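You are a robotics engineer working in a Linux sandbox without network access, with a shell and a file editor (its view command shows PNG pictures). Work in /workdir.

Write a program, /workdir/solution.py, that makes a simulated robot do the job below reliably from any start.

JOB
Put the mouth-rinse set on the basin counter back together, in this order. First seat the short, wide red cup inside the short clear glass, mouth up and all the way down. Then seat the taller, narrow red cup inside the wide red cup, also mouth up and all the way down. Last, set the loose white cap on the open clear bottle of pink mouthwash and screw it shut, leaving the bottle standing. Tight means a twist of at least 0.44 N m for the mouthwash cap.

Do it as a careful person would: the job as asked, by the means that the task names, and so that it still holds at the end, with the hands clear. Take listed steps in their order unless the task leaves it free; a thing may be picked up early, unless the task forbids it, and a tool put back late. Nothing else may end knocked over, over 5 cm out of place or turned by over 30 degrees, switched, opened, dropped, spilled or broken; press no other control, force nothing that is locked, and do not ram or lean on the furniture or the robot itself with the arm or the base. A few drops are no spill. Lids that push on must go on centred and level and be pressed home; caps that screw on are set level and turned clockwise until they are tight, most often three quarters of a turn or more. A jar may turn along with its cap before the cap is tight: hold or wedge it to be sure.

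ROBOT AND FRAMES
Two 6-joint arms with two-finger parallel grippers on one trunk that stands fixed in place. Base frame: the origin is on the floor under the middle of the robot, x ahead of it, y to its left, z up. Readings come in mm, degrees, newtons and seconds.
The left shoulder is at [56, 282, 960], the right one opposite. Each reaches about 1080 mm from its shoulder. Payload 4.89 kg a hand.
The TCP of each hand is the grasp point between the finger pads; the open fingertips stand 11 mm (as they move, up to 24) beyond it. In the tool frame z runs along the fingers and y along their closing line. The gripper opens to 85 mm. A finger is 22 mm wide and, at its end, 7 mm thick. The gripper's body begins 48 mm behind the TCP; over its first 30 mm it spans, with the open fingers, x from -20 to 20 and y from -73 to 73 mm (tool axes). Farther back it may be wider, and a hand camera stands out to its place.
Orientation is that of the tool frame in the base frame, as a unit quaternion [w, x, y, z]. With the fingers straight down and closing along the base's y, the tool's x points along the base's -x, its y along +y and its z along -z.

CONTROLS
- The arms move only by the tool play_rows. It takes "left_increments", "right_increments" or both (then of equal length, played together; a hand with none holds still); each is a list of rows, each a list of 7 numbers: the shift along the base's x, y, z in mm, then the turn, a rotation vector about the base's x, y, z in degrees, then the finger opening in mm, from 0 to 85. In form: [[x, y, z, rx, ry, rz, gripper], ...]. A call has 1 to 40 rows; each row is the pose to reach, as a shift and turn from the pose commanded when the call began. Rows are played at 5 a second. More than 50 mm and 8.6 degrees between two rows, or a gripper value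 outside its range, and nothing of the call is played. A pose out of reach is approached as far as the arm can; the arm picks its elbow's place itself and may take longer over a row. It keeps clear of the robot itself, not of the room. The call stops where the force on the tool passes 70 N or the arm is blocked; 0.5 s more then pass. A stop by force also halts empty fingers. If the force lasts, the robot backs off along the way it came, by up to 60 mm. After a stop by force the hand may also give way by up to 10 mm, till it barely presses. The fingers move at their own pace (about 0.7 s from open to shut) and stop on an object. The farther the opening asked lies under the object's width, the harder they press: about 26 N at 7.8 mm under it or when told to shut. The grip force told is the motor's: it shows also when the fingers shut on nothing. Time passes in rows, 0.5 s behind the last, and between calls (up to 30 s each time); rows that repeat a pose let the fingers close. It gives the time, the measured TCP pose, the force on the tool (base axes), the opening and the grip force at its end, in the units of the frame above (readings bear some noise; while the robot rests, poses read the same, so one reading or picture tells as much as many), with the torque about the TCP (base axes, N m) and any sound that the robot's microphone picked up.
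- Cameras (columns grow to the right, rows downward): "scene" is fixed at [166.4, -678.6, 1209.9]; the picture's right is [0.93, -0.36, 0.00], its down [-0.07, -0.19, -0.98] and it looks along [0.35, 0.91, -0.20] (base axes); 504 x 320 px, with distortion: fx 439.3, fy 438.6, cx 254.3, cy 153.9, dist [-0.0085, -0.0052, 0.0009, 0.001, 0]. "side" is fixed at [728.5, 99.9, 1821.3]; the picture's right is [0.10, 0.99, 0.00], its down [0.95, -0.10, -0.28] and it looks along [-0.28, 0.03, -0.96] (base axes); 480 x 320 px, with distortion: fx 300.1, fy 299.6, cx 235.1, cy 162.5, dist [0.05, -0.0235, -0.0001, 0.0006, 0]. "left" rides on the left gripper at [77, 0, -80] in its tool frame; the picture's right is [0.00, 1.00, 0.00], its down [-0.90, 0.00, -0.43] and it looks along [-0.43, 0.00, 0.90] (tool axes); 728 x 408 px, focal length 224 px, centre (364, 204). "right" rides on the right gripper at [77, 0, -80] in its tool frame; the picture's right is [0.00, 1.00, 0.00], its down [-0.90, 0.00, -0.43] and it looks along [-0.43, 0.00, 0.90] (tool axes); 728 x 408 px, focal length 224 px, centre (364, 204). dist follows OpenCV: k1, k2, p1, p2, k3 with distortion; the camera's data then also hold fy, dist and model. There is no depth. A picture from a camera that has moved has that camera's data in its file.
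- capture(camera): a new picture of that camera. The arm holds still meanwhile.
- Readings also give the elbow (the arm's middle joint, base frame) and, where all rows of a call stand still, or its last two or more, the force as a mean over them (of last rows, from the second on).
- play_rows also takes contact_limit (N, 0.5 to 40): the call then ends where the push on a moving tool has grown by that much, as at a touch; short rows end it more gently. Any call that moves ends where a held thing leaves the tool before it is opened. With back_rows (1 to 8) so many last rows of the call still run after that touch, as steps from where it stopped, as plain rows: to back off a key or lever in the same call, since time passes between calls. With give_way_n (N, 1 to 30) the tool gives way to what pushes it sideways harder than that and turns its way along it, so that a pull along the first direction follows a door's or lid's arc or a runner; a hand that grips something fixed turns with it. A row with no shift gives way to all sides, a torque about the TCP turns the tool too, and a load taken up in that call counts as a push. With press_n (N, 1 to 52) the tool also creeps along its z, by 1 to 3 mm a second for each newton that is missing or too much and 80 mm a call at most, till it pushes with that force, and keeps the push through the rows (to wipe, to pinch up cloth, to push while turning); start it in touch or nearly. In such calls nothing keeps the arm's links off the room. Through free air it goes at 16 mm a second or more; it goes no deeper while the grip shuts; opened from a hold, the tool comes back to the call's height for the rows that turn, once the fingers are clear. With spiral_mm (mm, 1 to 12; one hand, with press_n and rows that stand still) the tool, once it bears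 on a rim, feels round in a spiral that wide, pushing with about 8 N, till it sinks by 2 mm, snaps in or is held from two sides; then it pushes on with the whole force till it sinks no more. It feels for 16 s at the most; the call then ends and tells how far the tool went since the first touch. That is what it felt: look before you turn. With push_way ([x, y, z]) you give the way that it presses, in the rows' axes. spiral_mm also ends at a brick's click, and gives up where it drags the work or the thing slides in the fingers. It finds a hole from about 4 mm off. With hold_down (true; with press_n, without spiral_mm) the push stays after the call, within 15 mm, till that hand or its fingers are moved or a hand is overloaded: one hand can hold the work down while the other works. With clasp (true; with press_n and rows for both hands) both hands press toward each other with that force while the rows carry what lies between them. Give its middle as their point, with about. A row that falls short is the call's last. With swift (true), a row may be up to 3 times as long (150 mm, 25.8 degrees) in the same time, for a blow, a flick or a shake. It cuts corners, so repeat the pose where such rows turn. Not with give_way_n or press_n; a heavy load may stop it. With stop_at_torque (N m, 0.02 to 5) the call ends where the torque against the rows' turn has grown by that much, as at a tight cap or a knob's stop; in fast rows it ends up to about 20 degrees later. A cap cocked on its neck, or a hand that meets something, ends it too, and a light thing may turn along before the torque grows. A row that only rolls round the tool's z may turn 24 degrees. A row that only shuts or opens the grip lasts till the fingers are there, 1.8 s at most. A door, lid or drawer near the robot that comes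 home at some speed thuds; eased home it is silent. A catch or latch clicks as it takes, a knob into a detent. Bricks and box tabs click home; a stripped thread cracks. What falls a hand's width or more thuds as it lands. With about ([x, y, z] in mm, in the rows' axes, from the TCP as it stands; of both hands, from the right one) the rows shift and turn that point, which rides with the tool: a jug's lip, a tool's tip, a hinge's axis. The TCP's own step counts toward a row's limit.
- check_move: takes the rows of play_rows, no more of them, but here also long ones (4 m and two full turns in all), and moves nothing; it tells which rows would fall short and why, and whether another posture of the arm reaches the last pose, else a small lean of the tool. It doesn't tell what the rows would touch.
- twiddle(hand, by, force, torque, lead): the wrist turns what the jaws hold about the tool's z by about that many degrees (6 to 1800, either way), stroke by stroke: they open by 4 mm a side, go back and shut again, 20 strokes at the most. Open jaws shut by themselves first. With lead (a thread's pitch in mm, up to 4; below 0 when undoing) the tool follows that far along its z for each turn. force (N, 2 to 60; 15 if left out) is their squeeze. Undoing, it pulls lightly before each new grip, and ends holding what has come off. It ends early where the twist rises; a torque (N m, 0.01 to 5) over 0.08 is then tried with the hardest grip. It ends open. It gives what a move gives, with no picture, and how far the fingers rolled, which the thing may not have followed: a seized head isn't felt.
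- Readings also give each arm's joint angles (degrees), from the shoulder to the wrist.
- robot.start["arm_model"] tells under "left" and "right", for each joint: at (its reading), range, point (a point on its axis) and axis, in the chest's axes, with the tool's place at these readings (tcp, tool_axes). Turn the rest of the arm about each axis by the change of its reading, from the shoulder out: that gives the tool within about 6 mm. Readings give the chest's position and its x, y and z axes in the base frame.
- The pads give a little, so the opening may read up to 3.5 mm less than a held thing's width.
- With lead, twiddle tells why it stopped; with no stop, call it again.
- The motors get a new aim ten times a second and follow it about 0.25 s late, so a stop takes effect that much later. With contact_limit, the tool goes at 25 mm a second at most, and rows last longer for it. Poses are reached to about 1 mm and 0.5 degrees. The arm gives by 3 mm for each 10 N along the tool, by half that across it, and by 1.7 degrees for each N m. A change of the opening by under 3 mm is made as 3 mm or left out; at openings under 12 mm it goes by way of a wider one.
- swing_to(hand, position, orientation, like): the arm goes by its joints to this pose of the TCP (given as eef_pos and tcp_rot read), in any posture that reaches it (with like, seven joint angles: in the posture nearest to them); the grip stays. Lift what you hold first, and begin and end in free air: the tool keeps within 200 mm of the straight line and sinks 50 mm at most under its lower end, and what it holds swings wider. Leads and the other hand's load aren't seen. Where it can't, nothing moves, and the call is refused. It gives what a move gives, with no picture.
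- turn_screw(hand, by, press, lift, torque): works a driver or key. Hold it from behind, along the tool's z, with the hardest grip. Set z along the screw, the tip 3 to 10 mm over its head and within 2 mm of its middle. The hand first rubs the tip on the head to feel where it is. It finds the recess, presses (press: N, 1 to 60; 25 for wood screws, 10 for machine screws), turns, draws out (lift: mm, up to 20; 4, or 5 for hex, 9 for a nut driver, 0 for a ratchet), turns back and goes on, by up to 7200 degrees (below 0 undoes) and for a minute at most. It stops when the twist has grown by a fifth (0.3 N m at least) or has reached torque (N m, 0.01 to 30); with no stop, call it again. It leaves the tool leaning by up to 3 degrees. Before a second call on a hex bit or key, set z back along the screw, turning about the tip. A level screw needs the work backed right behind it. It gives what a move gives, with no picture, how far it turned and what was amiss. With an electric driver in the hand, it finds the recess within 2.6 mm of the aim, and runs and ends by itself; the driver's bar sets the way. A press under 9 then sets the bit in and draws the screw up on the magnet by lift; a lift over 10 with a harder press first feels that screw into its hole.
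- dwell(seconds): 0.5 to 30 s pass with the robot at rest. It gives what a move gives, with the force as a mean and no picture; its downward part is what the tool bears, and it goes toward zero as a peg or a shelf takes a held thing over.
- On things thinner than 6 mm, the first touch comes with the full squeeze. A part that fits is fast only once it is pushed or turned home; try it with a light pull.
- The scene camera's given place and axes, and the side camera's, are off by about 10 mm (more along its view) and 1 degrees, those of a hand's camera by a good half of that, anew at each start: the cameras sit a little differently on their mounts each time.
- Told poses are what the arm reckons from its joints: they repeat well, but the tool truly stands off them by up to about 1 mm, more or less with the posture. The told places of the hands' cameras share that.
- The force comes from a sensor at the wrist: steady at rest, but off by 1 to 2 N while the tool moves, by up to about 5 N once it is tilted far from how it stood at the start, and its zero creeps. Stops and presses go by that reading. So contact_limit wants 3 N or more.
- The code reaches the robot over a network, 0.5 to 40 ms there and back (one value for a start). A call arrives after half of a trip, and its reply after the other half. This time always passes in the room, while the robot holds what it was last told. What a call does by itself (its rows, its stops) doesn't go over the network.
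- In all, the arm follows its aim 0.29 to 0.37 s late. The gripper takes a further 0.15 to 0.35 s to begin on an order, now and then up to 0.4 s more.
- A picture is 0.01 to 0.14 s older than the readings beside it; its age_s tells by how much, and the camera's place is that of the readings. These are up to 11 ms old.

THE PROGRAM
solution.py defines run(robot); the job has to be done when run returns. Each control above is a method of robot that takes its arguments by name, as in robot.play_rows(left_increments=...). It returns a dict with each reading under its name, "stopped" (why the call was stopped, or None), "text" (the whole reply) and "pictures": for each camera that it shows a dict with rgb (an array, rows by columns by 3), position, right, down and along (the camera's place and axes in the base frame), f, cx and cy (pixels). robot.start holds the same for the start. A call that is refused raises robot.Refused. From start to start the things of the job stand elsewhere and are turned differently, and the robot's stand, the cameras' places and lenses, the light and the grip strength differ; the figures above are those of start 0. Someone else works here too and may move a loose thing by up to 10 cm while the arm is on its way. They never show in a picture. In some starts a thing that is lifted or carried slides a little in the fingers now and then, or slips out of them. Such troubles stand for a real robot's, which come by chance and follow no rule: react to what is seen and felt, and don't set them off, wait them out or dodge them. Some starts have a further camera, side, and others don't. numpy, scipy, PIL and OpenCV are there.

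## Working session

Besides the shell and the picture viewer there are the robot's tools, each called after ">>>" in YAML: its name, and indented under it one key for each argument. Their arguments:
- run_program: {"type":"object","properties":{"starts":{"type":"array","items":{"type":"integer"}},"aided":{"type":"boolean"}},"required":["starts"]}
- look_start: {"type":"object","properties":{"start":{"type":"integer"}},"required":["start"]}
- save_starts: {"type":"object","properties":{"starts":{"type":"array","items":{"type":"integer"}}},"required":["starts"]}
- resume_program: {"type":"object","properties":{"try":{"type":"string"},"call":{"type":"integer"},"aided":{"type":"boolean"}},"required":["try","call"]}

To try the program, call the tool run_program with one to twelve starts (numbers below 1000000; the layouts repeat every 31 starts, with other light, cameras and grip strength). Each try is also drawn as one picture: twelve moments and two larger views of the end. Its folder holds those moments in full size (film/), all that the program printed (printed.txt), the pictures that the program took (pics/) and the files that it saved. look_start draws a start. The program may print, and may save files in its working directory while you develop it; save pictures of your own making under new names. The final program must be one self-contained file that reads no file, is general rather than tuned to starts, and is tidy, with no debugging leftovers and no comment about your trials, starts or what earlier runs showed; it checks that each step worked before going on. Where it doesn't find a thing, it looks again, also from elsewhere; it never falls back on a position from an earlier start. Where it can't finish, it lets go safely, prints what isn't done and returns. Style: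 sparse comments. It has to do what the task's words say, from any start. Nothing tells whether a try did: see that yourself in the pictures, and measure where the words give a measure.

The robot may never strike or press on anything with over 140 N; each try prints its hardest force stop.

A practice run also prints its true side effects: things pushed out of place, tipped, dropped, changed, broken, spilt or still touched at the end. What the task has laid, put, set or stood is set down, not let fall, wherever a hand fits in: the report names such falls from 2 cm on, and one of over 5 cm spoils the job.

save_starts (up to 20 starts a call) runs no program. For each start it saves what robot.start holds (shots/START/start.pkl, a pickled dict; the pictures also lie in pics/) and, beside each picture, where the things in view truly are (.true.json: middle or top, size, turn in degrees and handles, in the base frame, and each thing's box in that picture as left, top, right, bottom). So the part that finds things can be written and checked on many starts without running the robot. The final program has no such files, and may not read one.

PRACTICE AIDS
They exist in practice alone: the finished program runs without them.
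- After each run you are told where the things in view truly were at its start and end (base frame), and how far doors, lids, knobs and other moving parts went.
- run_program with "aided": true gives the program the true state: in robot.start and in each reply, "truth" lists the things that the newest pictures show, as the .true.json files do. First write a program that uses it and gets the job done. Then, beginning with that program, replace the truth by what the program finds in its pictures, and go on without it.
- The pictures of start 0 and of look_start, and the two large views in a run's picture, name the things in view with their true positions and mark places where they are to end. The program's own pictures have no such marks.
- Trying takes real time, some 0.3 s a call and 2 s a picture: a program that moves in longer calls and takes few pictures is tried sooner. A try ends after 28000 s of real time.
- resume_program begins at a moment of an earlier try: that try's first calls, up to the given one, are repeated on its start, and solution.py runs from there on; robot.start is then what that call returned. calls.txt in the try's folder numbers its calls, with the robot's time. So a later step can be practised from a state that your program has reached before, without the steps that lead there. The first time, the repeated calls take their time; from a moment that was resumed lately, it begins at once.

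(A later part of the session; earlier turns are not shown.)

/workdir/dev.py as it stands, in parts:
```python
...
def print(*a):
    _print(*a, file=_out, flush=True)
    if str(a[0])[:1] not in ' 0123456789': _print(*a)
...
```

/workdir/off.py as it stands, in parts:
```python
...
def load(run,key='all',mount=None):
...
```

>>> run_program:
  starts: [0,2,3,6,14,17]
  aided: true

```text
start 0: the program ran to its end; ended at 495 s after 294 calls; force stops 0; side effects: none; picture: runs/018_start0/film.png
truly, at the start (base frame, mm): wide rinse cup middle [457.0, 0.0, 849.0], turned -113.0 degrees; cup glass top [669.0, 32.0, 829.0], turned -151.0 degrees; tall rinse cup middle [370.0, -20.0, 858.0], turned 135.0 degrees; rinse cup top [457.0, 0.0, 828.0], turned -113.0 degrees; mouthwash bottle middle [780.0, 21.0, 922.0], turned -90.0 degrees; foam soap pump middle [823.0, -165.0, 980.0], slid to -0.0 (shut 0.0, open 7.0); foam soap pump collar middle [826.0, -162.0, 949.0], turned -90.0 degrees; short glass middle [669.0, 32.0, 857.0], turned -151.0 degrees; mouthwash cap middle [400.0, 150.0, 844.0], turned -90.0 degrees; foam soap dispenser middle [826.0, -162.0, 883.0], turned -90.0 degrees; sprayer head middle [417.0, 671.0, 1083.0], turned -128.0 degrees; faucet lever middle [790.0, 325.0, 928.0], turned to -0.0 degrees (shut 0.0, open 28.0); face wash pump middle [833.0, 120.0, 1021.0], slid to -0.0 (shut 0.0, open 8.0); face wash pump collar middle [837.0, 119.0, 989.0], turned -18.0 degrees; bathroom cleaner trigger middle [434.0, 691.0, 1075.0], turned to -0.0 degrees (shut 0.0, open 20.0)
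truly, at the end (base frame, mm): wide rinse cup middle [718.0, 25.0, 854.0], turned -110.0 degrees; cup glass top [714.0, 26.0, 829.0], turned -149.0 degrees; tall rinse cup middle [715.0, 28.0, 867.0], turned 130.0 degrees; rinse cup top [718.0, 25.0, 833.0], turned -110.0 degrees; mouthwash bottle middle [780.0, 23.0, 922.0], turned -91.0 degrees; mouthwash cap middle [780.0, 23.0, 1028.0], turned 40.0 degrees; short glass middle [714.0, 26.0, 857.0], turned -149.0 degrees; face wash pump middle [833.0, 120.0, 1021.0], slid to -0.0 (shut 0.0, open 8.0); face wash pump collar middle [837.0, 119.0, 989.0], turned -18.0 degrees; face wash bottle middle [837.0, 119.0, 905.0], turned -18.0 degrees; foam soap pump middle [823.0, -165.0, 980.0], slid to -0.0 (shut 0.0, open 7.0); foam soap pump collar middle [826.0, -162.0, 949.0], turned -90.0 degrees; faucet lever middle [790.0, 325.0, 928.0], turned to -0.0 degrees (shut 0.0, open 28.0); foam soap dispenser middle [826.0, -162.0, 883.0], turned -90.0 degrees; faucet temperature swivel middle [807.0, 325.0, 899.0], turned to -0.0 degrees (shut -45.0, open 45.0); drain lift rod middle [848.0, 325.0, 863.0], slid to -0.0 (shut 0.0, open 22.0)
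truly, parts that move: foam soap pump slides from 0 (shut) to 7 (open) mm: -0 at the start, -0 to -0 on the way, -0 at the end; faucet lever turns from 0 (shut) to 28 (open) degrees: -0 at the start, -0 to -0 on the way, -0 at the end; face wash pump slides from 0 (shut) to 8 (open) mm: -0 at the start, -0 to -0 on the way, -0 at the end; bathroom cleaner trigger turns from 0 (shut) to 20 (open) degrees: -0 at the start, -0 to -0 on the way, -0 at the end; hand soap pump slides from 0 (shut) to 14 (open) mm: -0 at the start, -0 to -0 on the way, -0 at the end; faucet temperature swivel turns from -45 (shut) to 45 (open) degrees: -0 at the start, -0 to -0 on the way, -0 at the end; paper holder arm turns from 0 (shut) to 90 (open) degrees: 0 at the start, 0 to 0 on the way, 0 at the end; drain lift rod slides from 0 (shut) to 22 (open) mm: -0 at the start, -0 to -0 on the way, -0 at the end
the cap slid past the thread; trying again
the thing in the hand slipped out; trying again
the thing in the hand slipped out; trying again
Done: both cups are seated and the cap is shut with 0.62 N m.

start 2: the program ran to its end; ended at 278 s after 169 calls; force stops 0; side effects: none; picture: runs/018_start2/film.png
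truly, at the start (base frame, mm): wide rinse cup middle [455.0, -69.0, 849.0], turned -73.0 degrees; cup glass top [775.0, -25.0, 829.0], turned 125.0 degrees; tall rinse cup middle [628.0, -46.0, 858.0], turned -72.0 degrees; rinse cup top [455.0, -69.0, 828.0], turned -73.0 degrees; mouthwash bottle middle [830.0, -162.0, 922.0], turned -90.0 degrees; foam soap pump middle [873.0, -348.0, 980.0], slid to -0.0 (shut 0.0, open 7.0); foam soap pump collar middle [876.0, -345.0, 949.0], turned -90.0 degrees; toilet roll middle [864.0, -525.0, 878.0], turned -90.0 degrees; foam soap dispenser middle [876.0, -345.0, 883.0], turned -90.0 degrees; mouthwash cap middle [450.0, 50.0, 844.0], turned -90.0 degrees
truly, at the end (base frame, mm): wide rinse cup middle [774.0, -25.0, 854.0], turned -74.0 degrees; cup glass top [775.0, -25.0, 829.0], turned 125.0 degrees; tall rinse cup middle [775.0, -25.0, 867.0], turned -72.0 degrees; rinse cup top [774.0, -25.0, 833.0], turned -74.0 degrees; mouthwash bottle middle [833.0, -162.0, 922.0], turned -87.0 degrees; face wash pump middle [883.0, 19.0, 1021.0], slid to -0.0 (shut 0.0, open 8.0); face wash pump collar middle [887.0, 19.0, 989.0], turned -18.0 degrees; short glass middle [775.0, -25.0, 857.0], turned 125.0 degrees; mouthwash cap middle [833.0, -162.0, 1028.0], turned 25.0 degrees; face wash bottle middle [887.0, 19.0, 905.0], turned -18.0 degrees; faucet lever middle [840.0, 225.0, 928.0], turned to -0.0 degrees (shut 0.0, open 28.0); faucet temperature swivel middle [857.0, 225.0, 899.0], turned to -0.0 degrees (shut -45.0, open 45.0); drain lift rod middle [898.0, 225.0, 863.0], slid to -0.0 (shut 0.0, open 22.0); hand soap pump middle [756.0, 516.0, 1024.0], slid to -0.0 (shut 0.0, open 14.0); sprayer head middle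 [468.0, 570.0, 1083.0], turned -128.0 degrees; hand soap pump collar middle [762.0, 522.0, 984.0], turned -30.0 degrees
truly, parts that move: foam soap pump slides from 0 (shut) to 7 (open) mm: -0 at the start, -0 to -0 on the way, -0 at the end; bathroom cleaner trigger turns from 0 (shut) to 20 (open) degrees: -0 at the start, -0 to -0 on the way, -0 at the end; red reset button slides from 0 (shut) to 3 (open) mm: -0 at the start, -0 to -0 on the way, -0 at the end; black test button slides from 0 (shut) to 3 (open) mm: -0 at the start, -0 to -0 on the way, -0 at the end; hand soap pump slides from 0 (shut) to 14 (open) mm: -0 at the start, -0 to -0 on the way, -0 at the end; face wash pump slides from 0 (shut) to 8 (open) mm: -0 at the start, -0 to -0 on the way, -0 at the end; faucet lever turns from 0 (shut) to 28 (open) degrees: -0 at the start, -0 to -0 on the way, -0 at the end; faucet temperature swivel turns from -45 (shut) to 45 (open) degrees: -0 at the start, -0 to -0 on the way, -0 at the end
Done: both cups are seated and the cap is shut with 0.61 N m.

start 3: the program ran to its end; ended at 252 s after 154 calls; force stops 0; side effects: none; picture: runs/018_start3/film.png
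truly, at the start (base frame, mm): wide rinse cup middle [374.0, 29.0, 849.0], turned 91.0 degrees; cup glass top [473.0, 73.0, 829.0], turned 108.0 degrees; tall rinse cup middle [441.0, -25.0, 858.0], turned 92.0 degrees; rinse cup top [374.0, 29.0, 828.0], turned 91.0 degrees; mouthwash bottle middle [748.0, -20.0, 922.0], turned -90.0 degrees; sprayer head middle [418.0, 670.0, 1083.0], turned -128.0 degrees; mouthwash cap middle [400.0, 150.0, 844.0], turned -90.0 degrees; faucet lever middle [790.0, 325.0, 928.0], turned to -0.0 degrees (shut 0.0, open 28.0); bathroom cleaner trigger middle [434.0, 691.0, 1075.0], turned to -0.0 degrees (shut 0.0, open 20.0); foam soap pump middle [791.0, -206.0, 980.0], slid to -0.0 (shut 0.0, open 7.0); short glass middle [473.0, 73.0, 857.0], turned 108.0 degrees; face wash pump middle [833.0, 119.0, 1021.0], slid to -0.0 (shut 0.0, open 8.0); towel ring top [296.0, 691.0, 1147.0], turned -90.0 degrees
truly, at the end (base frame, mm): wide rinse cup middle [472.0, 72.0, 854.0], turned 90.0 degrees; cup glass top [473.0, 73.0, 829.0], turned 108.0 degrees; tall rinse cup middle [472.0, 73.0, 867.0], turned 93.0 degrees; rinse cup top [472.0, 72.0, 833.0], turned 90.0 degrees; mouthwash bottle middle [748.0, -21.0, 922.0], turned -91.0 degrees; short glass middle [473.0, 73.0, 857.0], turned 108.0 degrees; mouthwash cap middle [748.0, -21.0, 1028.0], turned 36.0 degrees; faucet lever middle [790.0, 325.0, 928.0], turned to -0.0 degrees (shut 0.0, open 28.0); face wash pump middle [833.0, 119.0, 1021.0], slid to -0.0 (shut 0.0, open 8.0); face wash pump collar middle [837.0, 119.0, 989.0], turned -18.0 degrees; faucet temperature swivel middle [807.0, 325.0, 899.0], turned to -0.0 degrees (shut -45.0, open 45.0); lotion pump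 middle [816.0, 552.0, 1014.0], slid to -0.0 (shut 0.0, open 8.0); hand soap pump middle [706.0, 616.0, 1024.0], slid to -0.0 (shut 0.0, open 14.0); lotion pump collar middle [817.0, 557.0, 983.0], turned -38.0 degrees; hand soap pump collar middle [712.0, 622.0, 984.0], turned -30.0 degrees; face wash bottle middle [837.0, 119.0, 905.0], turned -18.0 degrees
truly, parts that move: faucet lever turns from 0 (shut) to 28 (open) degrees: -0 at the start, -0 to -0 on the way, -0 at the end; bathroom cleaner trigger turns from 0 (shut) to 20 (open) degrees: -0 at the start, -0 to -0 on the way, -0 at the end; foam soap pump slides from 0 (shut) to 7 (open) mm: -0 at the start, -0 to -0 on the way, -0 at the end; face wash pump slides from 0 (shut) to 8 (open) mm: -0 at the start, -0 to -0 on the way, -0 at the end; black test button slides from 0 (shut) to 3 (open) mm: -0 at the start, -0 to -0 on the way, -0 at the end; hand soap pump slides from 0 (shut) to 14 (open) mm: -0 at the start, -0 to -0 on the way, -0 at the end; faucet temperature swivel turns from -45 (shut) to 45 (open) degrees: -0 at the start, -0 to -0 on the way, -0 at the end; flush lever turns from 0 (shut) to 30 (open) degrees: -0 at the start, -0 to -0 on the way, -0 at the end
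Done: both cups are seated and the cap is shut with 0.63 N m.

start 6: the program ran to its end; ended at 163 s after 108 calls; force stops 0; side effects: rinse cup is still touched; picture: runs/018_start6/film.png
truly, at the start (base frame, mm): wide rinse cup middle [460.0, 45.0, 849.0], turned -46.0 degrees; cup glass top [644.0, -4.0, 829.0], turned 138.0 degrees; tall rinse cup middle [712.0, 91.0, 858.0], turned -85.0 degrees; rinse cup top [460.0, 45.0, 828.0], turned -46.0 degrees; mouthwash bottle middle [780.0, 11.0, 922.0], turned -90.0 degrees; mouthwash cap middle [400.0, 150.0, 844.0], turned -90.0 degrees; sprayer head middle [417.0, 671.0, 1083.0], turned -128.0 degrees; short glass middle [644.0, -4.0, 857.0], turned 138.0 degrees; faucet lever middle [790.0, 325.0, 928.0], turned to -0.0 degrees (shut 0.0, open 28.0); foam soap pump middle [823.0, -175.0, 980.0], slid to -0.0 (shut 0.0, open 7.0); hand soap pump middle [706.0, 616.0, 1024.0], slid to -0.0 (shut 0.0, open 14.0); face wash pump middle [833.0, 120.0, 1021.0], slid to -0.0 (shut 0.0, open 8.0); faucet temperature swivel middle [807.0, 325.0, 899.0], turned to -0.0 degrees (shut -45.0, open 45.0); foam soap pump collar middle [826.0, -172.0, 949.0], turned -90.0 degrees; face wash pump collar middle [837.0, 119.0, 989.0], turned -18.0 degrees; hand soap pump collar middle [712.0, 622.0, 984.0], turned -30.0 degrees
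truly, at the end (base frame, mm): wide rinse cup middle [652.0, -7.0, 854.0], turned -45.0 degrees; cup glass top [647.0, -5.0, 829.0], turned 139.0 degrees; tall rinse cup middle [653.0, -7.0, 867.0], turned -86.0 degrees; rinse cup top [652.0, -7.0, 833.0], turned -45.0 degrees; mouthwash bottle middle [781.0, 10.0, 922.0], turned -90.0 degrees; mouthwash cap middle [781.0, 10.0, 1031.0], turned -64.0 degrees; short glass middle [647.0, -5.0, 857.0], turned 139.0 degrees; face wash pump middle [833.0, 120.0, 1021.0], slid to -0.0 (shut 0.0, open 8.0); face wash pump collar middle [837.0, 119.0, 989.0], turned -18.0 degrees; face wash bottle middle [837.0, 119.0, 905.0], turned -18.0 degrees; foam soap pump collar middle [826.0, -172.0, 949.0], turned -90.0 degrees; foam soap pump middle [823.0, -175.0, 980.0], slid to -0.0 (shut 0.0, open 7.0); foam soap dispenser middle [826.0, -172.0, 883.0], turned -90.0 degrees; faucet lever middle [790.0, 325.0, 928.0], turned to -0.0 degrees (shut 0.0, open 28.0); faucet temperature swivel middle [807.0, 325.0, 899.0], turned to -0.0 degrees (shut -45.0, open 45.0); drain lift rod middle [848.0, 325.0, 863.0], slid to -0.0 (shut 0.0, open 22.0)
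truly, parts that move: faucet lever turns from 0 (shut) to 28 (open) degrees: -0 at the start, -0 to -0 on the way, -0 at the end; foam soap pump slides from 0 (shut) to 7 (open) mm: -0 at the start, -0 to -0 on the way, -0 at the end; hand soap pump slides from 0 (shut) to 14 (open) mm: -0 at the start, -0 to -0 on the way, -0 at the end; face wash pump slides from 0 (shut) to 8 (open) mm: -0 at the start, -0 to -0 on the way, -0 at the end; faucet temperature swivel turns from -45 (shut) to 45 (open) degrees: -0 at the start, -0 to -0 on the way, -0 at the end; drain lift rod slides from 0 (shut) to 22 (open) mm: -0 at the start, -0 to -0 on the way, -0 at the end; lotion pump slides from 0 (shut) to 8 (open) mm: -0 at the start, -0 to -0 on the way, -0 at the end
Not finished: the fingers do not pass round the bottle.

start 14: the program ran to its end; ended at 249 s after 151 calls; force stops 0; side effects: none; picture: runs/018_start14/film.png
truly, at the start (base frame, mm): wide rinse cup middle [408.0, -39.0, 849.0], turned 74.0 degrees; cup glass top [636.0, -58.0, 829.0], turned 179.0 degrees; tall rinse cup middle [756.0, -55.0, 858.0], turned -4.0 degrees; rinse cup top [408.0, -39.0, 828.0], turned 74.0 degrees; mouthwash bottle middle [830.0, -27.0, 922.0], turned -90.0 degrees; mouthwash cap middle [450.0, 100.0, 844.0], turned -90.0 degrees; short glass middle [636.0, -58.0, 857.0], turned 179.0 degrees; foam soap pump middle [873.0, -213.0, 980.0], slid to -0.0 (shut 0.0, open 7.0); sprayer head middle [467.0, 621.0, 1083.0], turned -128.0 degrees; towel ring top [346.0, 641.0, 1147.0], turned -90.0 degrees
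truly, at the end (base frame, mm): wide rinse cup middle [636.0, -58.0, 854.0], turned 74.0 degrees; cup glass top [636.0, -58.0, 829.0], turned 179.0 degrees; tall rinse cup middle [636.0, -58.0, 867.0], turned -4.0 degrees; rinse cup top [636.0, -58.0, 833.0], turned 74.0 degrees; mouthwash bottle middle [831.0, -27.0, 922.0], turned -93.0 degrees; short glass middle [636.0, -58.0, 857.0], turned 179.0 degrees; mouthwash cap middle [831.0, -27.0, 1028.0], turned 34.0 degrees; face wash pump middle [883.0, 70.0, 1021.0], slid to -0.0 (shut 0.0, open 8.0); face wash pump collar middle [887.0, 69.0, 989.0], turned -18.0 degrees; face wash bottle middle [887.0, 69.0, 905.0], turned -18.0 degrees; foam soap pump middle [873.0, -213.0, 980.0], slid to -0.0 (shut 0.0, open 7.0); foam soap pump collar middle [876.0, -210.0, 949.0], turned -90.0 degrees; foam soap dispenser middle [876.0, -210.0, 883.0], turned -90.0 degrees; hand soap pump middle [756.0, 566.0, 1024.0], slid to -0.0 (shut 0.0, open 14.0); faucet lever middle [840.0, 275.0, 928.0], turned to -0.0 degrees (shut 0.0, open 28.0); sprayer head middle [467.0, 621.0, 1083.0], turned -128.0 degrees
truly, parts that move: foam soap pump slides from 0 (shut) to 7 (open) mm: -0 at the start, -0 to -0 on the way, -0 at the end; bathroom cleaner trigger turns from 0 (shut) to 20 (open) degrees: -0 at the start, -0 to -0 on the way, -0 at the end; red reset button slides from 0 (shut) to 3 (open) mm: -0 at the start, -0 to -0 on the way, -0 at the end; black test button slides from 0 (shut) to 3 (open) mm: -0 at the start, -0 to -0 on the way, -0 at the end; face wash pump slides from 0 (shut) to 8 (open) mm: -0 at the start, -0 to -0 on the way, -0 at the end; faucet lever turns from 0 (shut) to 28 (open) degrees: -0 at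 the start, -0 to -0 on the way, -0 at the end; faucet temperature swivel turns from -45 (shut) to 45 (open) degrees: -0 at the start, -0 to -0 on the way, -0 at the end; drain lift rod slides from 0 (shut) to 22 (open) mm: -0 at the start, -0 to -0 on the way, -0 at the end
Done: both cups are seated and the cap is shut with 0.63 N m.

start 17: the program ran to its end; ended at 252 s after 164 calls; force stops 0; side effects: none; picture: runs/018_start17/film.png
truly, at the start (base frame, mm): wide rinse cup middle [365.0, -1.0, 849.0], turned -6.0 degrees; cup glass top [631.0, 21.0, 829.0], turned 50.0 degrees; tall rinse cup middle [488.0, 48.0, 858.0], turned -96.0 degrees; rinse cup top [365.0, -1.0, 828.0], turned -6.0 degrees; mouthwash bottle middle [722.0, -20.0, 922.0], turned -90.0 degrees; mouthwash cap middle [400.0, 150.0, 844.0], turned -90.0 degrees; face wash pump middle [833.0, 120.0, 1021.0], slid to -0.0 (shut 0.0, open 8.0); foam soap pump middle [765.0, -206.0, 980.0], slid to -0.0 (shut 0.0, open 7.0); faucet lever middle [790.0, 325.0, 928.0], turned to -0.0 degrees (shut 0.0, open 28.0); face wash pump collar middle [837.0, 119.0, 989.0], turned -18.0 degrees; foam soap pump collar middle [768.0, -203.0, 949.0], turned -90.0 degrees; faucet temperature swivel middle [807.0, 325.0, 899.0], turned to -0.0 degrees (shut -45.0, open 45.0); sprayer head middle [417.0, 671.0, 1083.0], turned -128.0 degrees; short glass middle [631.0, 21.0, 857.0], turned 50.0 degrees
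truly, at the end (base frame, mm): wide rinse cup middle [630.0, 18.0, 854.0], turned -7.0 degrees; cup glass top [631.0, 21.0, 829.0], turned 50.0 degrees; tall rinse cup middle [631.0, 18.0, 867.0], turned -76.0 degrees; rinse cup top [630.0, 18.0, 833.0], turned -7.0 degrees; mouthwash bottle middle [722.0, -20.0, 922.0], turned -90.0 degrees; foam soap pump middle [765.0, -206.0, 980.0], slid to -0.0 (shut 0.0, open 7.0); foam soap pump collar middle [768.0, -203.0, 949.0], turned -90.0 degrees; short glass middle [631.0, 21.0, 857.0], turned 50.0 degrees; foam soap dispenser middle [768.0, -203.0, 883.0], turned -90.0 degrees; towel ring top [296.0, 691.0, 1147.0], turned -90.0 degrees; ribbed fingertip towel middle [299.0, 691.0, 1071.0], its own corners [[227.0, 695.0, 980.0], [368.0, 690.0, 986.0], [367.0, 703.0, 985.0], [225.0, 701.0, 984.0]], 12% lying open; face wash pump middle [833.0, 120.0, 1021.0], slid to -0.0 (shut 0.0, open 8.0); mouthwash cap middle [400.0, 150.0, 844.0], turned -90.0 degrees; face wash pump collar middle [837.0, 119.0, 989.0], turned -18.0 degrees; toilet roll middle [814.0, -425.0, 878.0], turned -90.0 degrees; hand soap pump middle [706.0, 616.0, 1024.0], slid to -0.0 (shut 0.0, open 14.0)
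truly, parts that move: face wash pump slides from 0 (shut) to 8 (open) mm: -0 at the start, -0 to -0 on the way, -0 at the end; foam soap pump slides from 0 (shut) to 7 (open) mm: -0 at the start, -0 to -0 on the way, -0 at the end; faucet lever turns from 0 (shut) to 28 (open) degrees: -0 at the start, -0 to -0 on the way, -0 at the end; faucet temperature swivel turns from -45 (shut) to 45 (open) degrees: -0 at the start, -0 to -0 on the way, -0 at the end; bathroom cleaner trigger turns from 0 (shut) to 20 (open) degrees: -0 at the start, -0 to -0 on the way, -0 at the end; hand soap pump slides from 0 (shut) to 14 (open) mm: -0 at the start, -0 to -0 on the way, -0 at the end; paper holder arm turns from 0 (shut) to 90 (open) degrees: 0 at the start, 0 to 0 on the way, 0 at the end; drain lift rod slides from 0 (shut) to 22 (open) mm: -0 at the start, -0 to -0 on the way, -0 at the end
the wide cup is not in the hand; trying again
the wide cup is not where it was; trying again
Not finished: the tall cup is lost.
```

```bash
cd /workdir && cat runs/018_start0/dev.txt | grep -v -e 'in_place True' -e survey | cut -c1-215 | head -64
```

```text
   [23] r [457.0, 0.5, 877.1] F [-0.1, 0.9, 0.4] Tz 0.02 op 0.0 85.1 
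40s [23] #10  reach_for  wide cup [456.4  -0.1 848.3] t0 s0.78 err [-0.6 -0.1 -0.7] t0 | yaw -0 lean 0
44s [27] #12  follow_load  [-1.   0.5 30.3] t0 err [ 1.9  0.5 -2.6] t1
47s [31] #14  follow_load  [-1.4  1.4 30. ] t7 err [ 2.4  0.8 -2.1] t1
   [34] r [666.1, 28.5, 884.6] F [0.2, 0.7, 1.1] Tz 0.04 op 31.7 85.1 row 30 (right hand): the force on the tool changed by as much as
69s [43] #17  seated True wide cup [668.8  30.9 852.8] t0 s0.73 err [ 0.8 -0.1 -1.2] t0
69s [43] #17 nest  wide cup [668.8  30.9 852.8] t0 s0.73 err [ 0.8 -0.1 -1.2] t0
   [49] r [369.2, -20.5, 895.3] F [0.1, 0.2, 0.6] Tz 0.04 op 0.0 85.1 
78s [49] #19  reach_for  tall cup [369.5 -20.7 857.3] t0 s0.79 err [-0.5 -0.7 -0.7] t0 | yaw 0 lean 0
82s [53] #21  follow_load  [ 0.6  0.2 38.1] t0 err [-0.2  0.1 -0.3] t0
85s [57] #23  follow_load  [-2.1  1.  40.7] t0 err [ 2.1 -0.1 -2.5] t0
   [60] r [666.0, 31.5, 905.1] F [0.0, -0.5, 1.9] Tz 0.02 op 19.2 85.1 row 30 (right hand): the force on the tool changed by as much as
108s [69] #26  seated True tall cup [666.4  31.9 864.5] t0 s0.84 err [ 0.4 -0.1 -2.5] t0
108s [69] #26 nest  tall cup [666.4  31.9 864.5] t0 s0.84 err [ 0.4 -0.1 -2.5] t0
116s [76] #29  measure_bottle  bottle [780.3  20.7 921.7] t0 s0.60 err [ 0.3 -0.3 -0.3] t0
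   [84] r [399.3, 149.8, 850.6] F [0.5, 0.4, 0.5] Tz 0.0 op 65.9 85.1 
127s [84] #31  reach_for  cap [399.3 149.8 843.3] t0 s0.80 err [-0.7 -0.2 -0.7] t0 | yaw 15 lean 0
136s [92] #33  follow_load  [-0.8 -0.3  7.7] t0 err [-0.4 -0.6 -1.9] t1
   [95] r [779.1, 20.2, 1031.1] F [0.4, -0.6, 1.9] Tz 0.02 op 40.8 85.1  [780.0, 21.0, 1031.0] 0 -62.0 [780.0, 21.0, 923.0] 0 -90.0
146s [96] #33 set_cap ! 
the cap slid past the thread; trying again
   [101] r [399.1, 149.3, 847.4] F [-0.2, -0.5, 0.9] Tz 0.01 op 40.8 85.1 row 22 (right hand): the force on the tool changed by as much as
162s [103] #33 put_down  
175s [112] #37  any_way_up  cap [403.1 156.1 841.5] t0 s0.54 err [ 0.1  0.1 -2.5] t0
191s [120] #41   any_way_up  cap [402.9 156.  841.6] t0 s0.51 err [-0.1  0.  -2.4] t0
191s [120] #41  inspect True cap [402.9 156.  841.6] t0 s0.51 err [-0.1  0.  -2.4] t0
191s [120] #41 find  cap [402.9 156.  841.6] t0 s0.51 err [-0.1  0.  -2.4] t0
206s [127] #44  measure_bottle  bottle [780.7  20.9 921.4] t0 s0.60 err [ 0.7 -0.1 -0.6] t0
   [135] r [402.7, 155.9, 848.7] F [-0.4, -0.3, 0.0] Tz 0.02 op 65.9 85.1 
217s [135] #46  reach_for  cap [403.1 155.8 841.6] t0 s0.81 err [ 0.1 -0.2 -2.4] t0 | yaw 15 lean 5
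   [140] r [423.6, 143.6, 958.2] F [-1.1, 0.0, -0.5] Tz 0.0 op 1.9 85.1 row 1 (right hand): the held thing left the tool; the commanded  heard: thud [404.0, 125.0, 844.0] 0 -34.0 [780.0, 21.0, 922.0] 0 -90.0
222s [140] #47 set_cap ! 
the thing in the hand slipped out; trying again
234s [149] #51  any_way_up  cap [404.1 125.3 842.1] t0 s0.56 err [ 0.1  0.3 -1.9] t0
250s [157] #55   any_way_up  cap [404.  125.1 841.6] t0 s0.53 err [-0.   0.1 -2.4] t0
250s [157] #55  inspect True cap [404.  125.1 841.6] t0 s0.53 err [-0.   0.1 -2.4] t0
250s [157] #55 find  cap [404.  125.1 841.6] t0 s0.53 err [-0.   0.1 -2.4] t0
265s [164] #58  measure_bottle  bottle [780.6  20.6 921.5] t0 s0.60 err [ 0.6 -0.4 -0.5] t0
   [172] r [404.5, 125.7, 848.4] F [-0.2, 0.1, 0.3] Tz 0.0 op 65.9 85.1 
276s [172] #60  reach_for  cap [404.1 125.  841.6] t0 s0.80 err [ 0.1  0.  -2.4] t0 | yaw 15 lean 0
   [177] r [510.5, 93.7, 958.3] F [-1.0, 0.7, -0.3] Tz 0.0 op 0.0 85.1 row 3 (right hand): the held thing left the tool; the commanded  heard: thud [609.0, 30.0, 844.0] 99 -123.0 [780.0, 21.0, 922.0] 0 -90.0
282s [177] #61 set_cap ! 
the thing in the hand slipped out; trying again
294s [186] #65  any_way_up  cap [615.8  -2.5 844.5] t99 s0.45 err [17.8 -7.5  0.5] t99
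311s [194] #69   any_way_up  cap [598.6   4.6 843.1] t99 s0.50 err [ 0.6 -0.4 -0.9] t99
311s [194] #69  inspect True cap [598.6   4.6 843.1] t99 s0.50 err [ 0.6 -0.4 -0.9] t99
311s [194] #69 find  cap [598.6   4.6 843.1] t99 s0.50 err [ 0.6 -0.4 -0.9] t99
   [197] r [596.6, 6.3, 852.5] F [0.1, -0.1, -0.8] Tz 0.01 op 61.1 85.1 
   [202] r [407.7, 152.5, 855.4] F [1.7, 0.4, 0.2] Tz -0.08 op 41.6 85.1 row 17 (right hand): the force on the tool changed by as much as
339s [204] #69  put_down  
350s [212] #73   any_way_up  cap [411.6 154.2 842. ] t0 s0.51 err [ 0.6  0.2 -2. ] t0
350s [212] #73  inspect True cap [411.6 154.2 842. ] t0 s0.51 err [ 0.6  0.2 -2. ] t0
350s [212] #73 stand_up  cap [411.6 154.2 842. ] t0 s0.51 err [ 0.6  0.2 -2. ] t0
365s [219] #76  measure_bottle  bottle [780.7  20.7 921.3] t0 s0.59 err [ 0.7 -0.3 -0.7] t0
   [227] r [411.4, 153.9, 848.8] F [-0.1, 0.5, -0.1] Tz 0.01 op 66.4 85.1 
376s [227] #78  reach_for  cap [411.6 154.1 842. ] t0 s0.82 err [ 0.6  0.1 -2. ] t0 | yaw 15 lean 5
386s [235] #80  follow_load  [0.4 0.5 6.1] t5 err [-0.2 -0.2 -1.8] t2
   [238] r [780.7, 19.6, 1035.7] F [-0.2, 0.1, 0.3] Tz 0.01 op 41.3 85.1 row 15 (right hand): the force on the tool changed by as much as [781.0, 20.0, 1031.0] 1 -59.0 [780.0, 23.0, 923.0] 1 -90.0
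396s [240] #80 set_cap  
   [247] l [787.3, 20.7, 949.3] F [-1.4, 1.0, -4.1] Tz -0.17 op 62.4 85.1  [779.0, 24.0, 1031.0] 0 -59.0 [779.0, 24.0, 922.0] 0 -90.0
412s [248] #80 hold_bottle  
420s [254] #83  capped True cap [ 781.3   20.5 1029.1] t1 s0.51 err [ 0.3  0.5 -1.9] t1
   [255] r [770.2, 16.2, 1082.3] F [0.1, 0.5, -0.3] Tz 0.01 op 60.5 77.1  [781.0, 21.0, 1031.0] 1 -60.0 [780.0, 22.0, 923.0] 1 -91.0
   [256] r [781.4, 20.3, 1065.5] F [-0.7, -0.7, 0.1] Tz 0.0 op 60.5 77.1  [781.0, 21.0, 1031.0] 1 -60.0 [780.0, 22.0, 923.0] 1 -91.0
```

View /workdir/runs/018_start0/film.png

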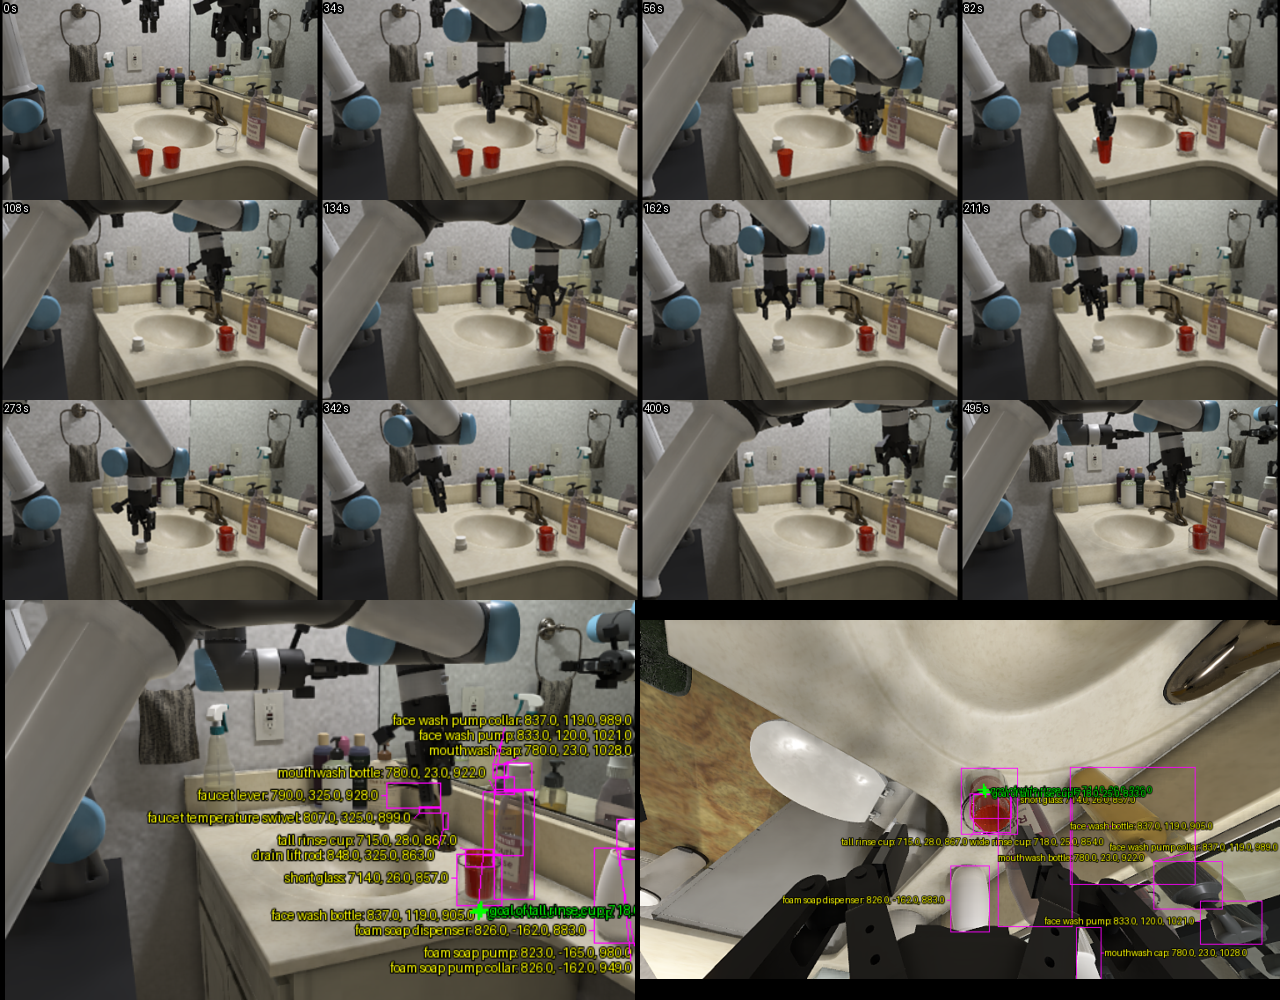

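```bash
cd /workdir && echo 17; cat runs/018_start17/dev.txt | grep -v -e survey | cut -c1-175 | head -50; echo 6; tail -5 runs/018_start6/dev.txt | cut -c1-220; python3 - <<'EOF'
import pickle
L=pickle.load(open('/workdir/runs/018_start0/log.pkl','rb'))
for i in (79,80,83,86):
    e=L[i]; print(i,e[0],[ (t['name'],t['centre']) for t in e[4] if t['name'] in('short glass','tall rinse cup')], e[3]['left_eef_pos'], e[3]['left_joint angles'])
EOF
```

```text
17
33s [19] #9   in_place True wide cup [364.4  -2.1 848.8] t0 s0.87 err [-0.6 -1.1 -0.2] t0
35s [21] #10   in_place True wide cup [364.   -1.6 848.8] t0 s0.84 err [-1.  -0.6 -0.2] t0
   [23] r [364.0, -1.4, 877.4] F [0.1, -0.1, 0.5] Tz 0.0 op 0.0 85.3 
39s [23] #10  reach_for  wide cup [364.   -1.6 848.8] t0 s0.84 err [-58.  -59.6  -0.2] t0 | yaw -0 lean 0
41s [25] #11 nest ! wide cup [364.   -1.6 848.8] t0 s0.84 err [-58.  -59.6  -0.2] t0
the wide cup is not in the hand; trying again
55s [35] #15  any_way_up  wide cup [423.2  57.4 848.4] t0 s0.76 err [ 1.2 -0.6 -0.6] t0
68s [43] #19   any_way_up  wide cup [422.6  57.2 848.6] t0 s0.80 err [ 0.6 -0.8 -0.4] t0
68s [43] #19  inspect True wide cup [422.6  57.2 848.6] t0 s0.80 err [ 0.6 -0.8 -0.4] t0
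68s [43] #19 find  wide cup [422.6  57.2 848.6] t0 s0.80 err [ 0.6 -0.8 -0.4] t0
73s [45] #20   in_place True wide cup [421.8  57.3 848.6] t0 s0.84 err [-0.2 -0.7 -0.4] t0
74s [47] #21   in_place True wide cup [421.9  57.3 848.6] t0 s0.81 err [-0.1 -0.7 -0.4] t0
   [49] r [421.9, 58.0, 877.0] F [-0.1, -0.2, 0.4] Tz -0.01 op 0.0 85.3 
78s [49] #21  reach_for  wide cup [421.9  57.3 848.6] t0 s0.81 err [-0.1 -0.7 -0.4] t0 | yaw 0 lean 0
82s [53] #23  follow_load  [-0.5 -0.2 29.2] t0 err [ 0.4 -0.  -1.5] t2
87s [57] #24  in_place True glass [629.2  20.  856.3] t0 s0.56 err [-1.8 -1.  -0.7] t0
87s [58] #25  follow_load  [-0.4  0.5 29.2] t0 err [ 0.5  0.3 -1. ] t2
   [61] r [628.8, 19.6, 882.9] F [0.0, -0.2, 1.0] Tz -0.02 op 31.6 85.3 row 30 (right hand): the force on the tool changed by as much as
114s [75] #28  seated True wide cup [628.5  18.9 853.5] t0 s0.62 err [ 0.5 -1.1 -0.5] t0
114s [75] #28 nest  wide cup [628.5  18.9 853.5] t0 s0.62 err [ 0.5 -1.1 -0.5] t0
117s [77] #29   in_place True tall cup [487.2  46.8 857.8] t0 s0.88 err [-0.8 -1.2 -0.2] t0
118s [79] #30   in_place True tall cup [487.1  47.3 857.8] t0 s0.85 err [-0.9 -0.7 -0.2] t0
   [81] r [487.7, 47.8, 895.6] F [-0.1, -0.3, 0.6] Tz 0.0 op 0.0 85.3 
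122s [81] #30  reach_for  tall cup [487.1  47.3 857.8] t0 s0.85 err [-0.9 -0.7 -0.2] t0 | yaw 0 lean 0
126s [85] #32  follow_load  [-1.1 -0.1 38.8] t0 err [ 1.2 -0.5 -1.2] t0
130s [89] #33  in_place ! wide cup [628.5  18.9 853.5] t0 s0.62 err [ 0.5 -1.1 -0.5] t0
130s [89] #33 nest ! tall cup [487.1  47.3 857.8] t0 s0.85 err [-140.9  -46.7 -109.2] t0
the wide cup is not where it was; trying again
   [94] r [363.5, -2.8, 896.7] F [0.1, 0.2, 1.4] Tz -0.02 op 19.2 85.3 row 20 (right hand): the force on the tool changed by as much as
149s [96] #33 put_down  
162s [105] #37  any_way_up  tall cup [360.6  -4.7 858.3] t0 s0.42 err [  -4.4   -2.7 -154.7] t20
176s [113] #41   any_way_up  tall cup [366.6  -1.2 858.4] t0 s0.32 err [  33.6  -24.2 -102.6] t5
176s [113] #41  inspect False tall cup [364.3  -2.2 857.9] t0 s0.00 err [  31.3  -25.2 -103.1] t5
   [123] r [654.6, -11.1, 1079.5] F [0.9, -1.0, -1.3] Tz -0.11 op 85.3 85.3  heard: thud
201s [130] #49  any_way_up  tall cup [654.9   9.  842.1] t83 s0.20 err [ 23.9  -9.  -24.9] t0
225s [147] #57  any_way_up  tall cup [656.2 -23.3 810.9] t35 s0.28 err [ 25.2 -41.3 -56.1] t0
252s [164] #65  any_way_up  tall cup [757.1   8.3 778.6] t51 s0.17 err [126.1  -9.7 -88.4] t0
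252s [164] #65 find ! tall cup [364.3  -2.2 857.9] t0 s0.00 err [-266.7  -20.2   -9.1] t0
Not finished: the tall cup is lost.
6
   [99] r [780.0, 11.0, 1036.5] F [-0.3, -1.3, 0.4] Tz 0.01 op 41.2 85.3 row 15 (right hand): the force on the tool changed by as much as [780.0, 11.0, 1031.0] 1 -64.0 [781.0, 10.0, 923.0] 1 -90.0
150s [101] #33 set_cap  
   [108] l [725.4, 17.3, 951.3] F [-2.2, 0.5, -4.0] Tz 0.08 op 61.9 85.3 row 4 (left hand): the force on the tool changed by as much as w [781.0, 10.0, 1031.0] 0 -64.0 [781.0, 10.0, 922.0] 0 -90.0
163s [108] #33 hold_bottle ! 
Not finished: the fingers do not pass round the bottle.
79 set_cap/follow_load [('tall rinse cup', [666.0, 32.0, 867.0]), ('short glass', [668.0, 30.0, 857.0])] [400.2, 379.8, 1239.7] [-16.4, -21.5, 0.0, 92.7, 71.1, 90.0, -16.4]
80 tighten/capped [('tall rinse cup', [720.0, 27.0, 869.0]), ('short glass', [714.0, 26.0, 857.0])] [787.2, 21.1, 949.4] [25.4, 41.7, 0.0, 83.7, 35.2, -110.7, 0.0]
83 capped [('tall rinse cup', [715.0, 28.0, 867.0]), ('short glass', [714.0, 26.0, 857.0])] [611.5, 295.2, 1201.1] [-7.9, -12.1, 0.0, 113.0, 11.0, -74.2, 0.1]
86 seated [('tall rinse cup', [715.0, 28.0, 867.0]), ('short glass', [714.0, 26.0, 857.0])] [611.6, 295.1, 1201.0] [-7.9, -12.1, 0.0, 113.0, 11.0, -74.2, 0.1]
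```

View /workdir/runs/018_start6/film.png

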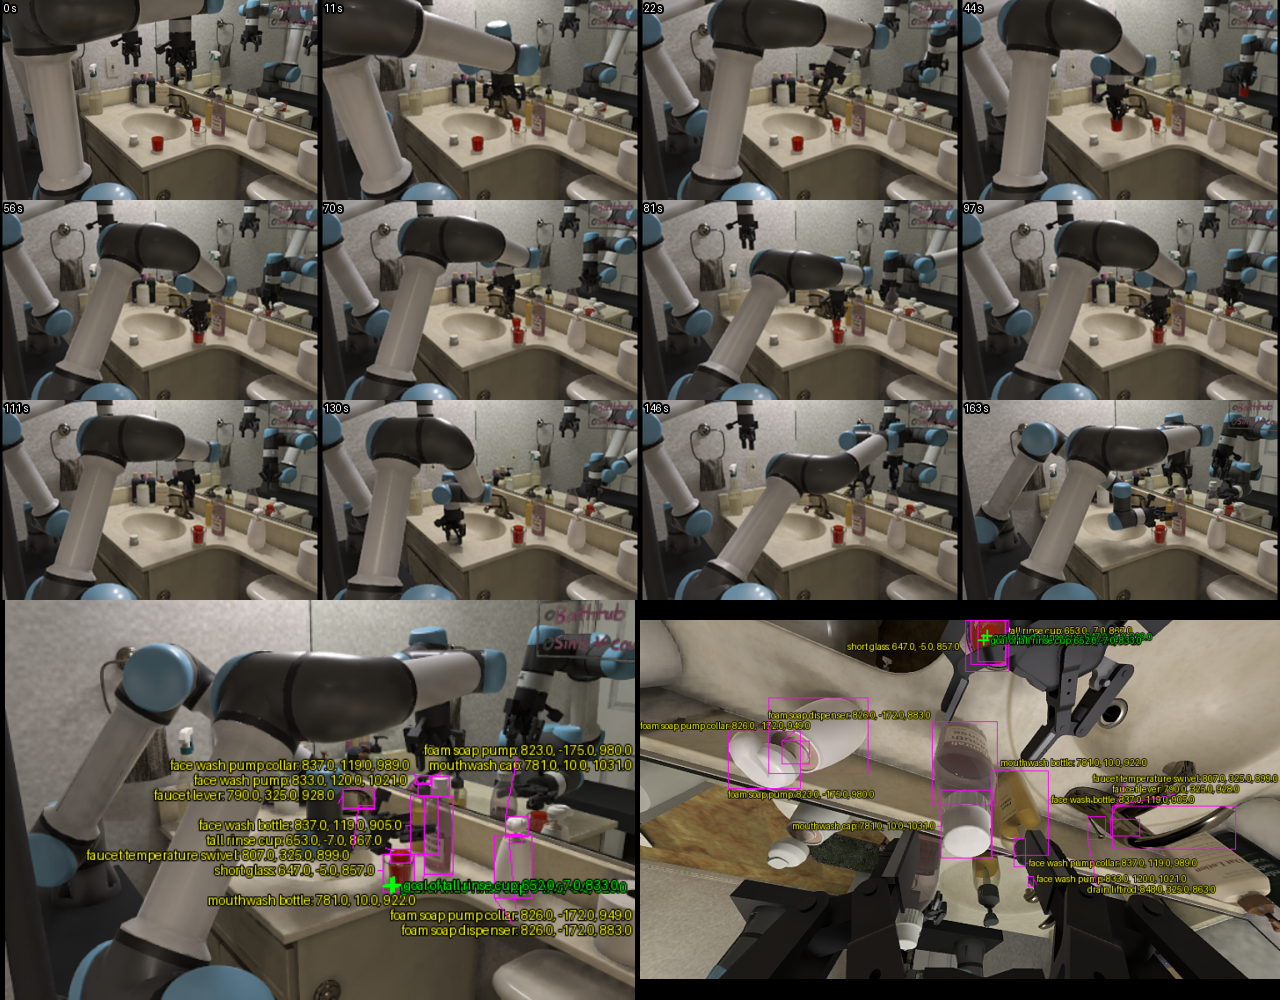

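```bash
cd /workdir && ls runs/018_start6/film runs/018_start0/film | head -40; python3 - <<'EOF'
import cv2,glob,numpy as np
a=cv2.imread(sorted(glob.glob('/workdir/runs/018_start6/film/*'))[11]); b=cv2.imread(sorted(glob.glob('/workdir/runs/018_start0/film/*'))[11]); c=cv2.imread(sorted(glob.glob('/workdir/runs/016_start1/film/*'))[11])
print(a.shape)
f=lambda im,x,y:cv2.resize(im[y:y+130,x:x+170],None,fx=3.5,fy=3.5,interpolation=cv2.INTER_CUBIC)
cv2.imwrite('/workdir/v/a.png',np.hstack([f(a,230,115),f(b,130,0),f(c,260,115)]))
EOF
```

```text
runs/018_start0/film:
00_0s.png
01_34s.png
02_56s.png
03_82s.png
04_108s.png
05_134s.png
06_162s.png
07_211s.png
08_273s.png
09_342s.png
10_400s.png
11_495s.png

runs/018_start6/film:
00_0s.png
01_11s.png
02_22s.png
03_44s.png
04_56s.png
05_70s.png
06_81s.png
07_97s.png
08_111s.png
09_130s.png
10_146s.png
11_163s.png
(400, 640, 3)
```

View /workdir/v/a.png

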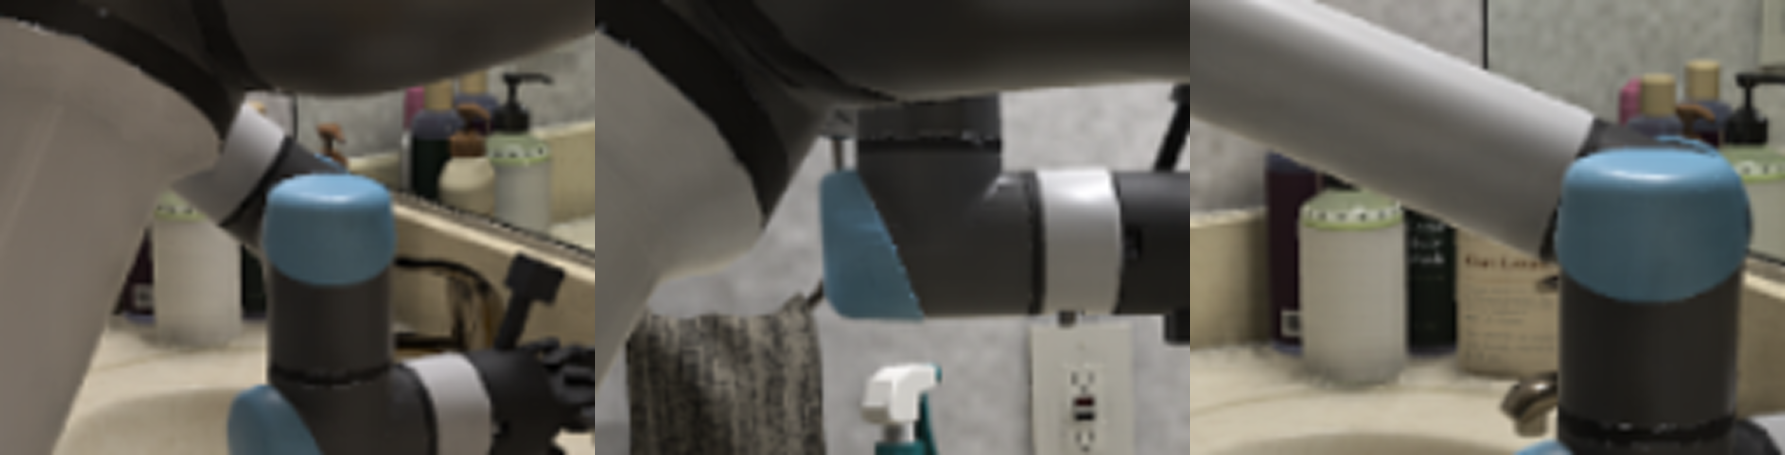

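```bash
cd /workdir && python3 - <<'EOF'
import cv2,glob,numpy as np
a=cv2.imread(sorted(glob.glob('/workdir/runs/018_start6/film/*'))[11]); b=cv2.imread(sorted(glob.glob('/workdir/runs/018_start0/film/*'))[11]); c=cv2.imread(sorted(glob.glob('/workdir/runs/016_start1/film/*'))[11])
f=lambda im,x,y:cv2.resize(im[y:y+130,x:x+170],None,fx=3.5,fy=3.5,interpolation=cv2.INTER_CUBIC)
g=lambda im:np.uint8(255*(im/255.)**0.6)
cv2.imwrite('/workdir/v/a.png',g(np.hstack([f(a,290,190),f(b,230,10),f(c,390,210)])))
EOF
```

```text
(no output)
```

View /workdir/v/a.png

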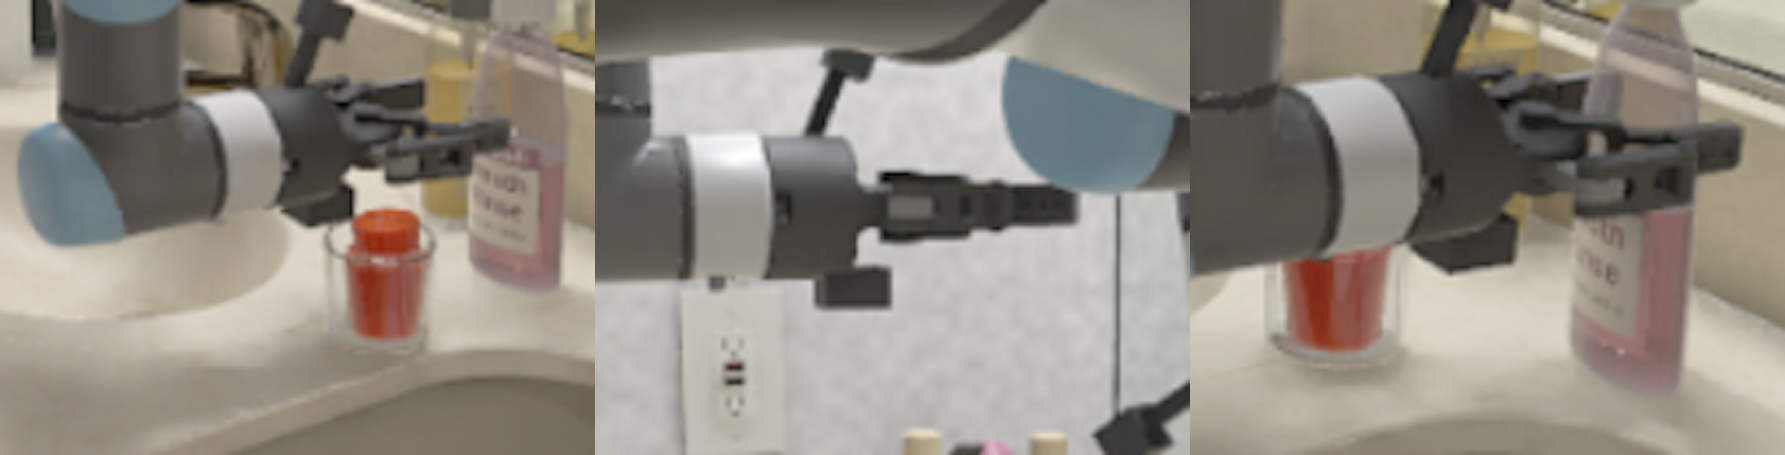

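```bash
cd /workdir && sed -n 88,98p runs/018_start0/calls.txt | cut -c1-150; cat > solution.py <<'EOF'
import numpy as np
def run(robot):
    def show(r):
        print(r.get('right_eef_pos'), r.get('right_wrist_force'), r.get('right_opening'), [(t['name'],t['centre'],t['tilt'],t['yaw']) for t in r['truth'] if t['name'] in ('mouthwash cap','mouthwash bottle')])
    show(robot.start)
    show(robot.capture(camera='right'))
    for k in range(14):
        show(robot.play_rows(right_increments=[[0,0,-1,0,0,0,0],[0,0,-2,0,0,0,0]]))
    show(robot.capture(camera='right'))
EOF
```

```text
88 131.3 s play_rows
89 133.6 s play_rows
90 134.8 s play_rows
91 136.4 s play_rows
92 136.5 s capture
93 138.4 s play_rows
94 139.7 s play_rows
95 143.9 s play_rows
96 146.3 s play_rows
97 147.7 s play_rows
98 149.9 s play_rows
```

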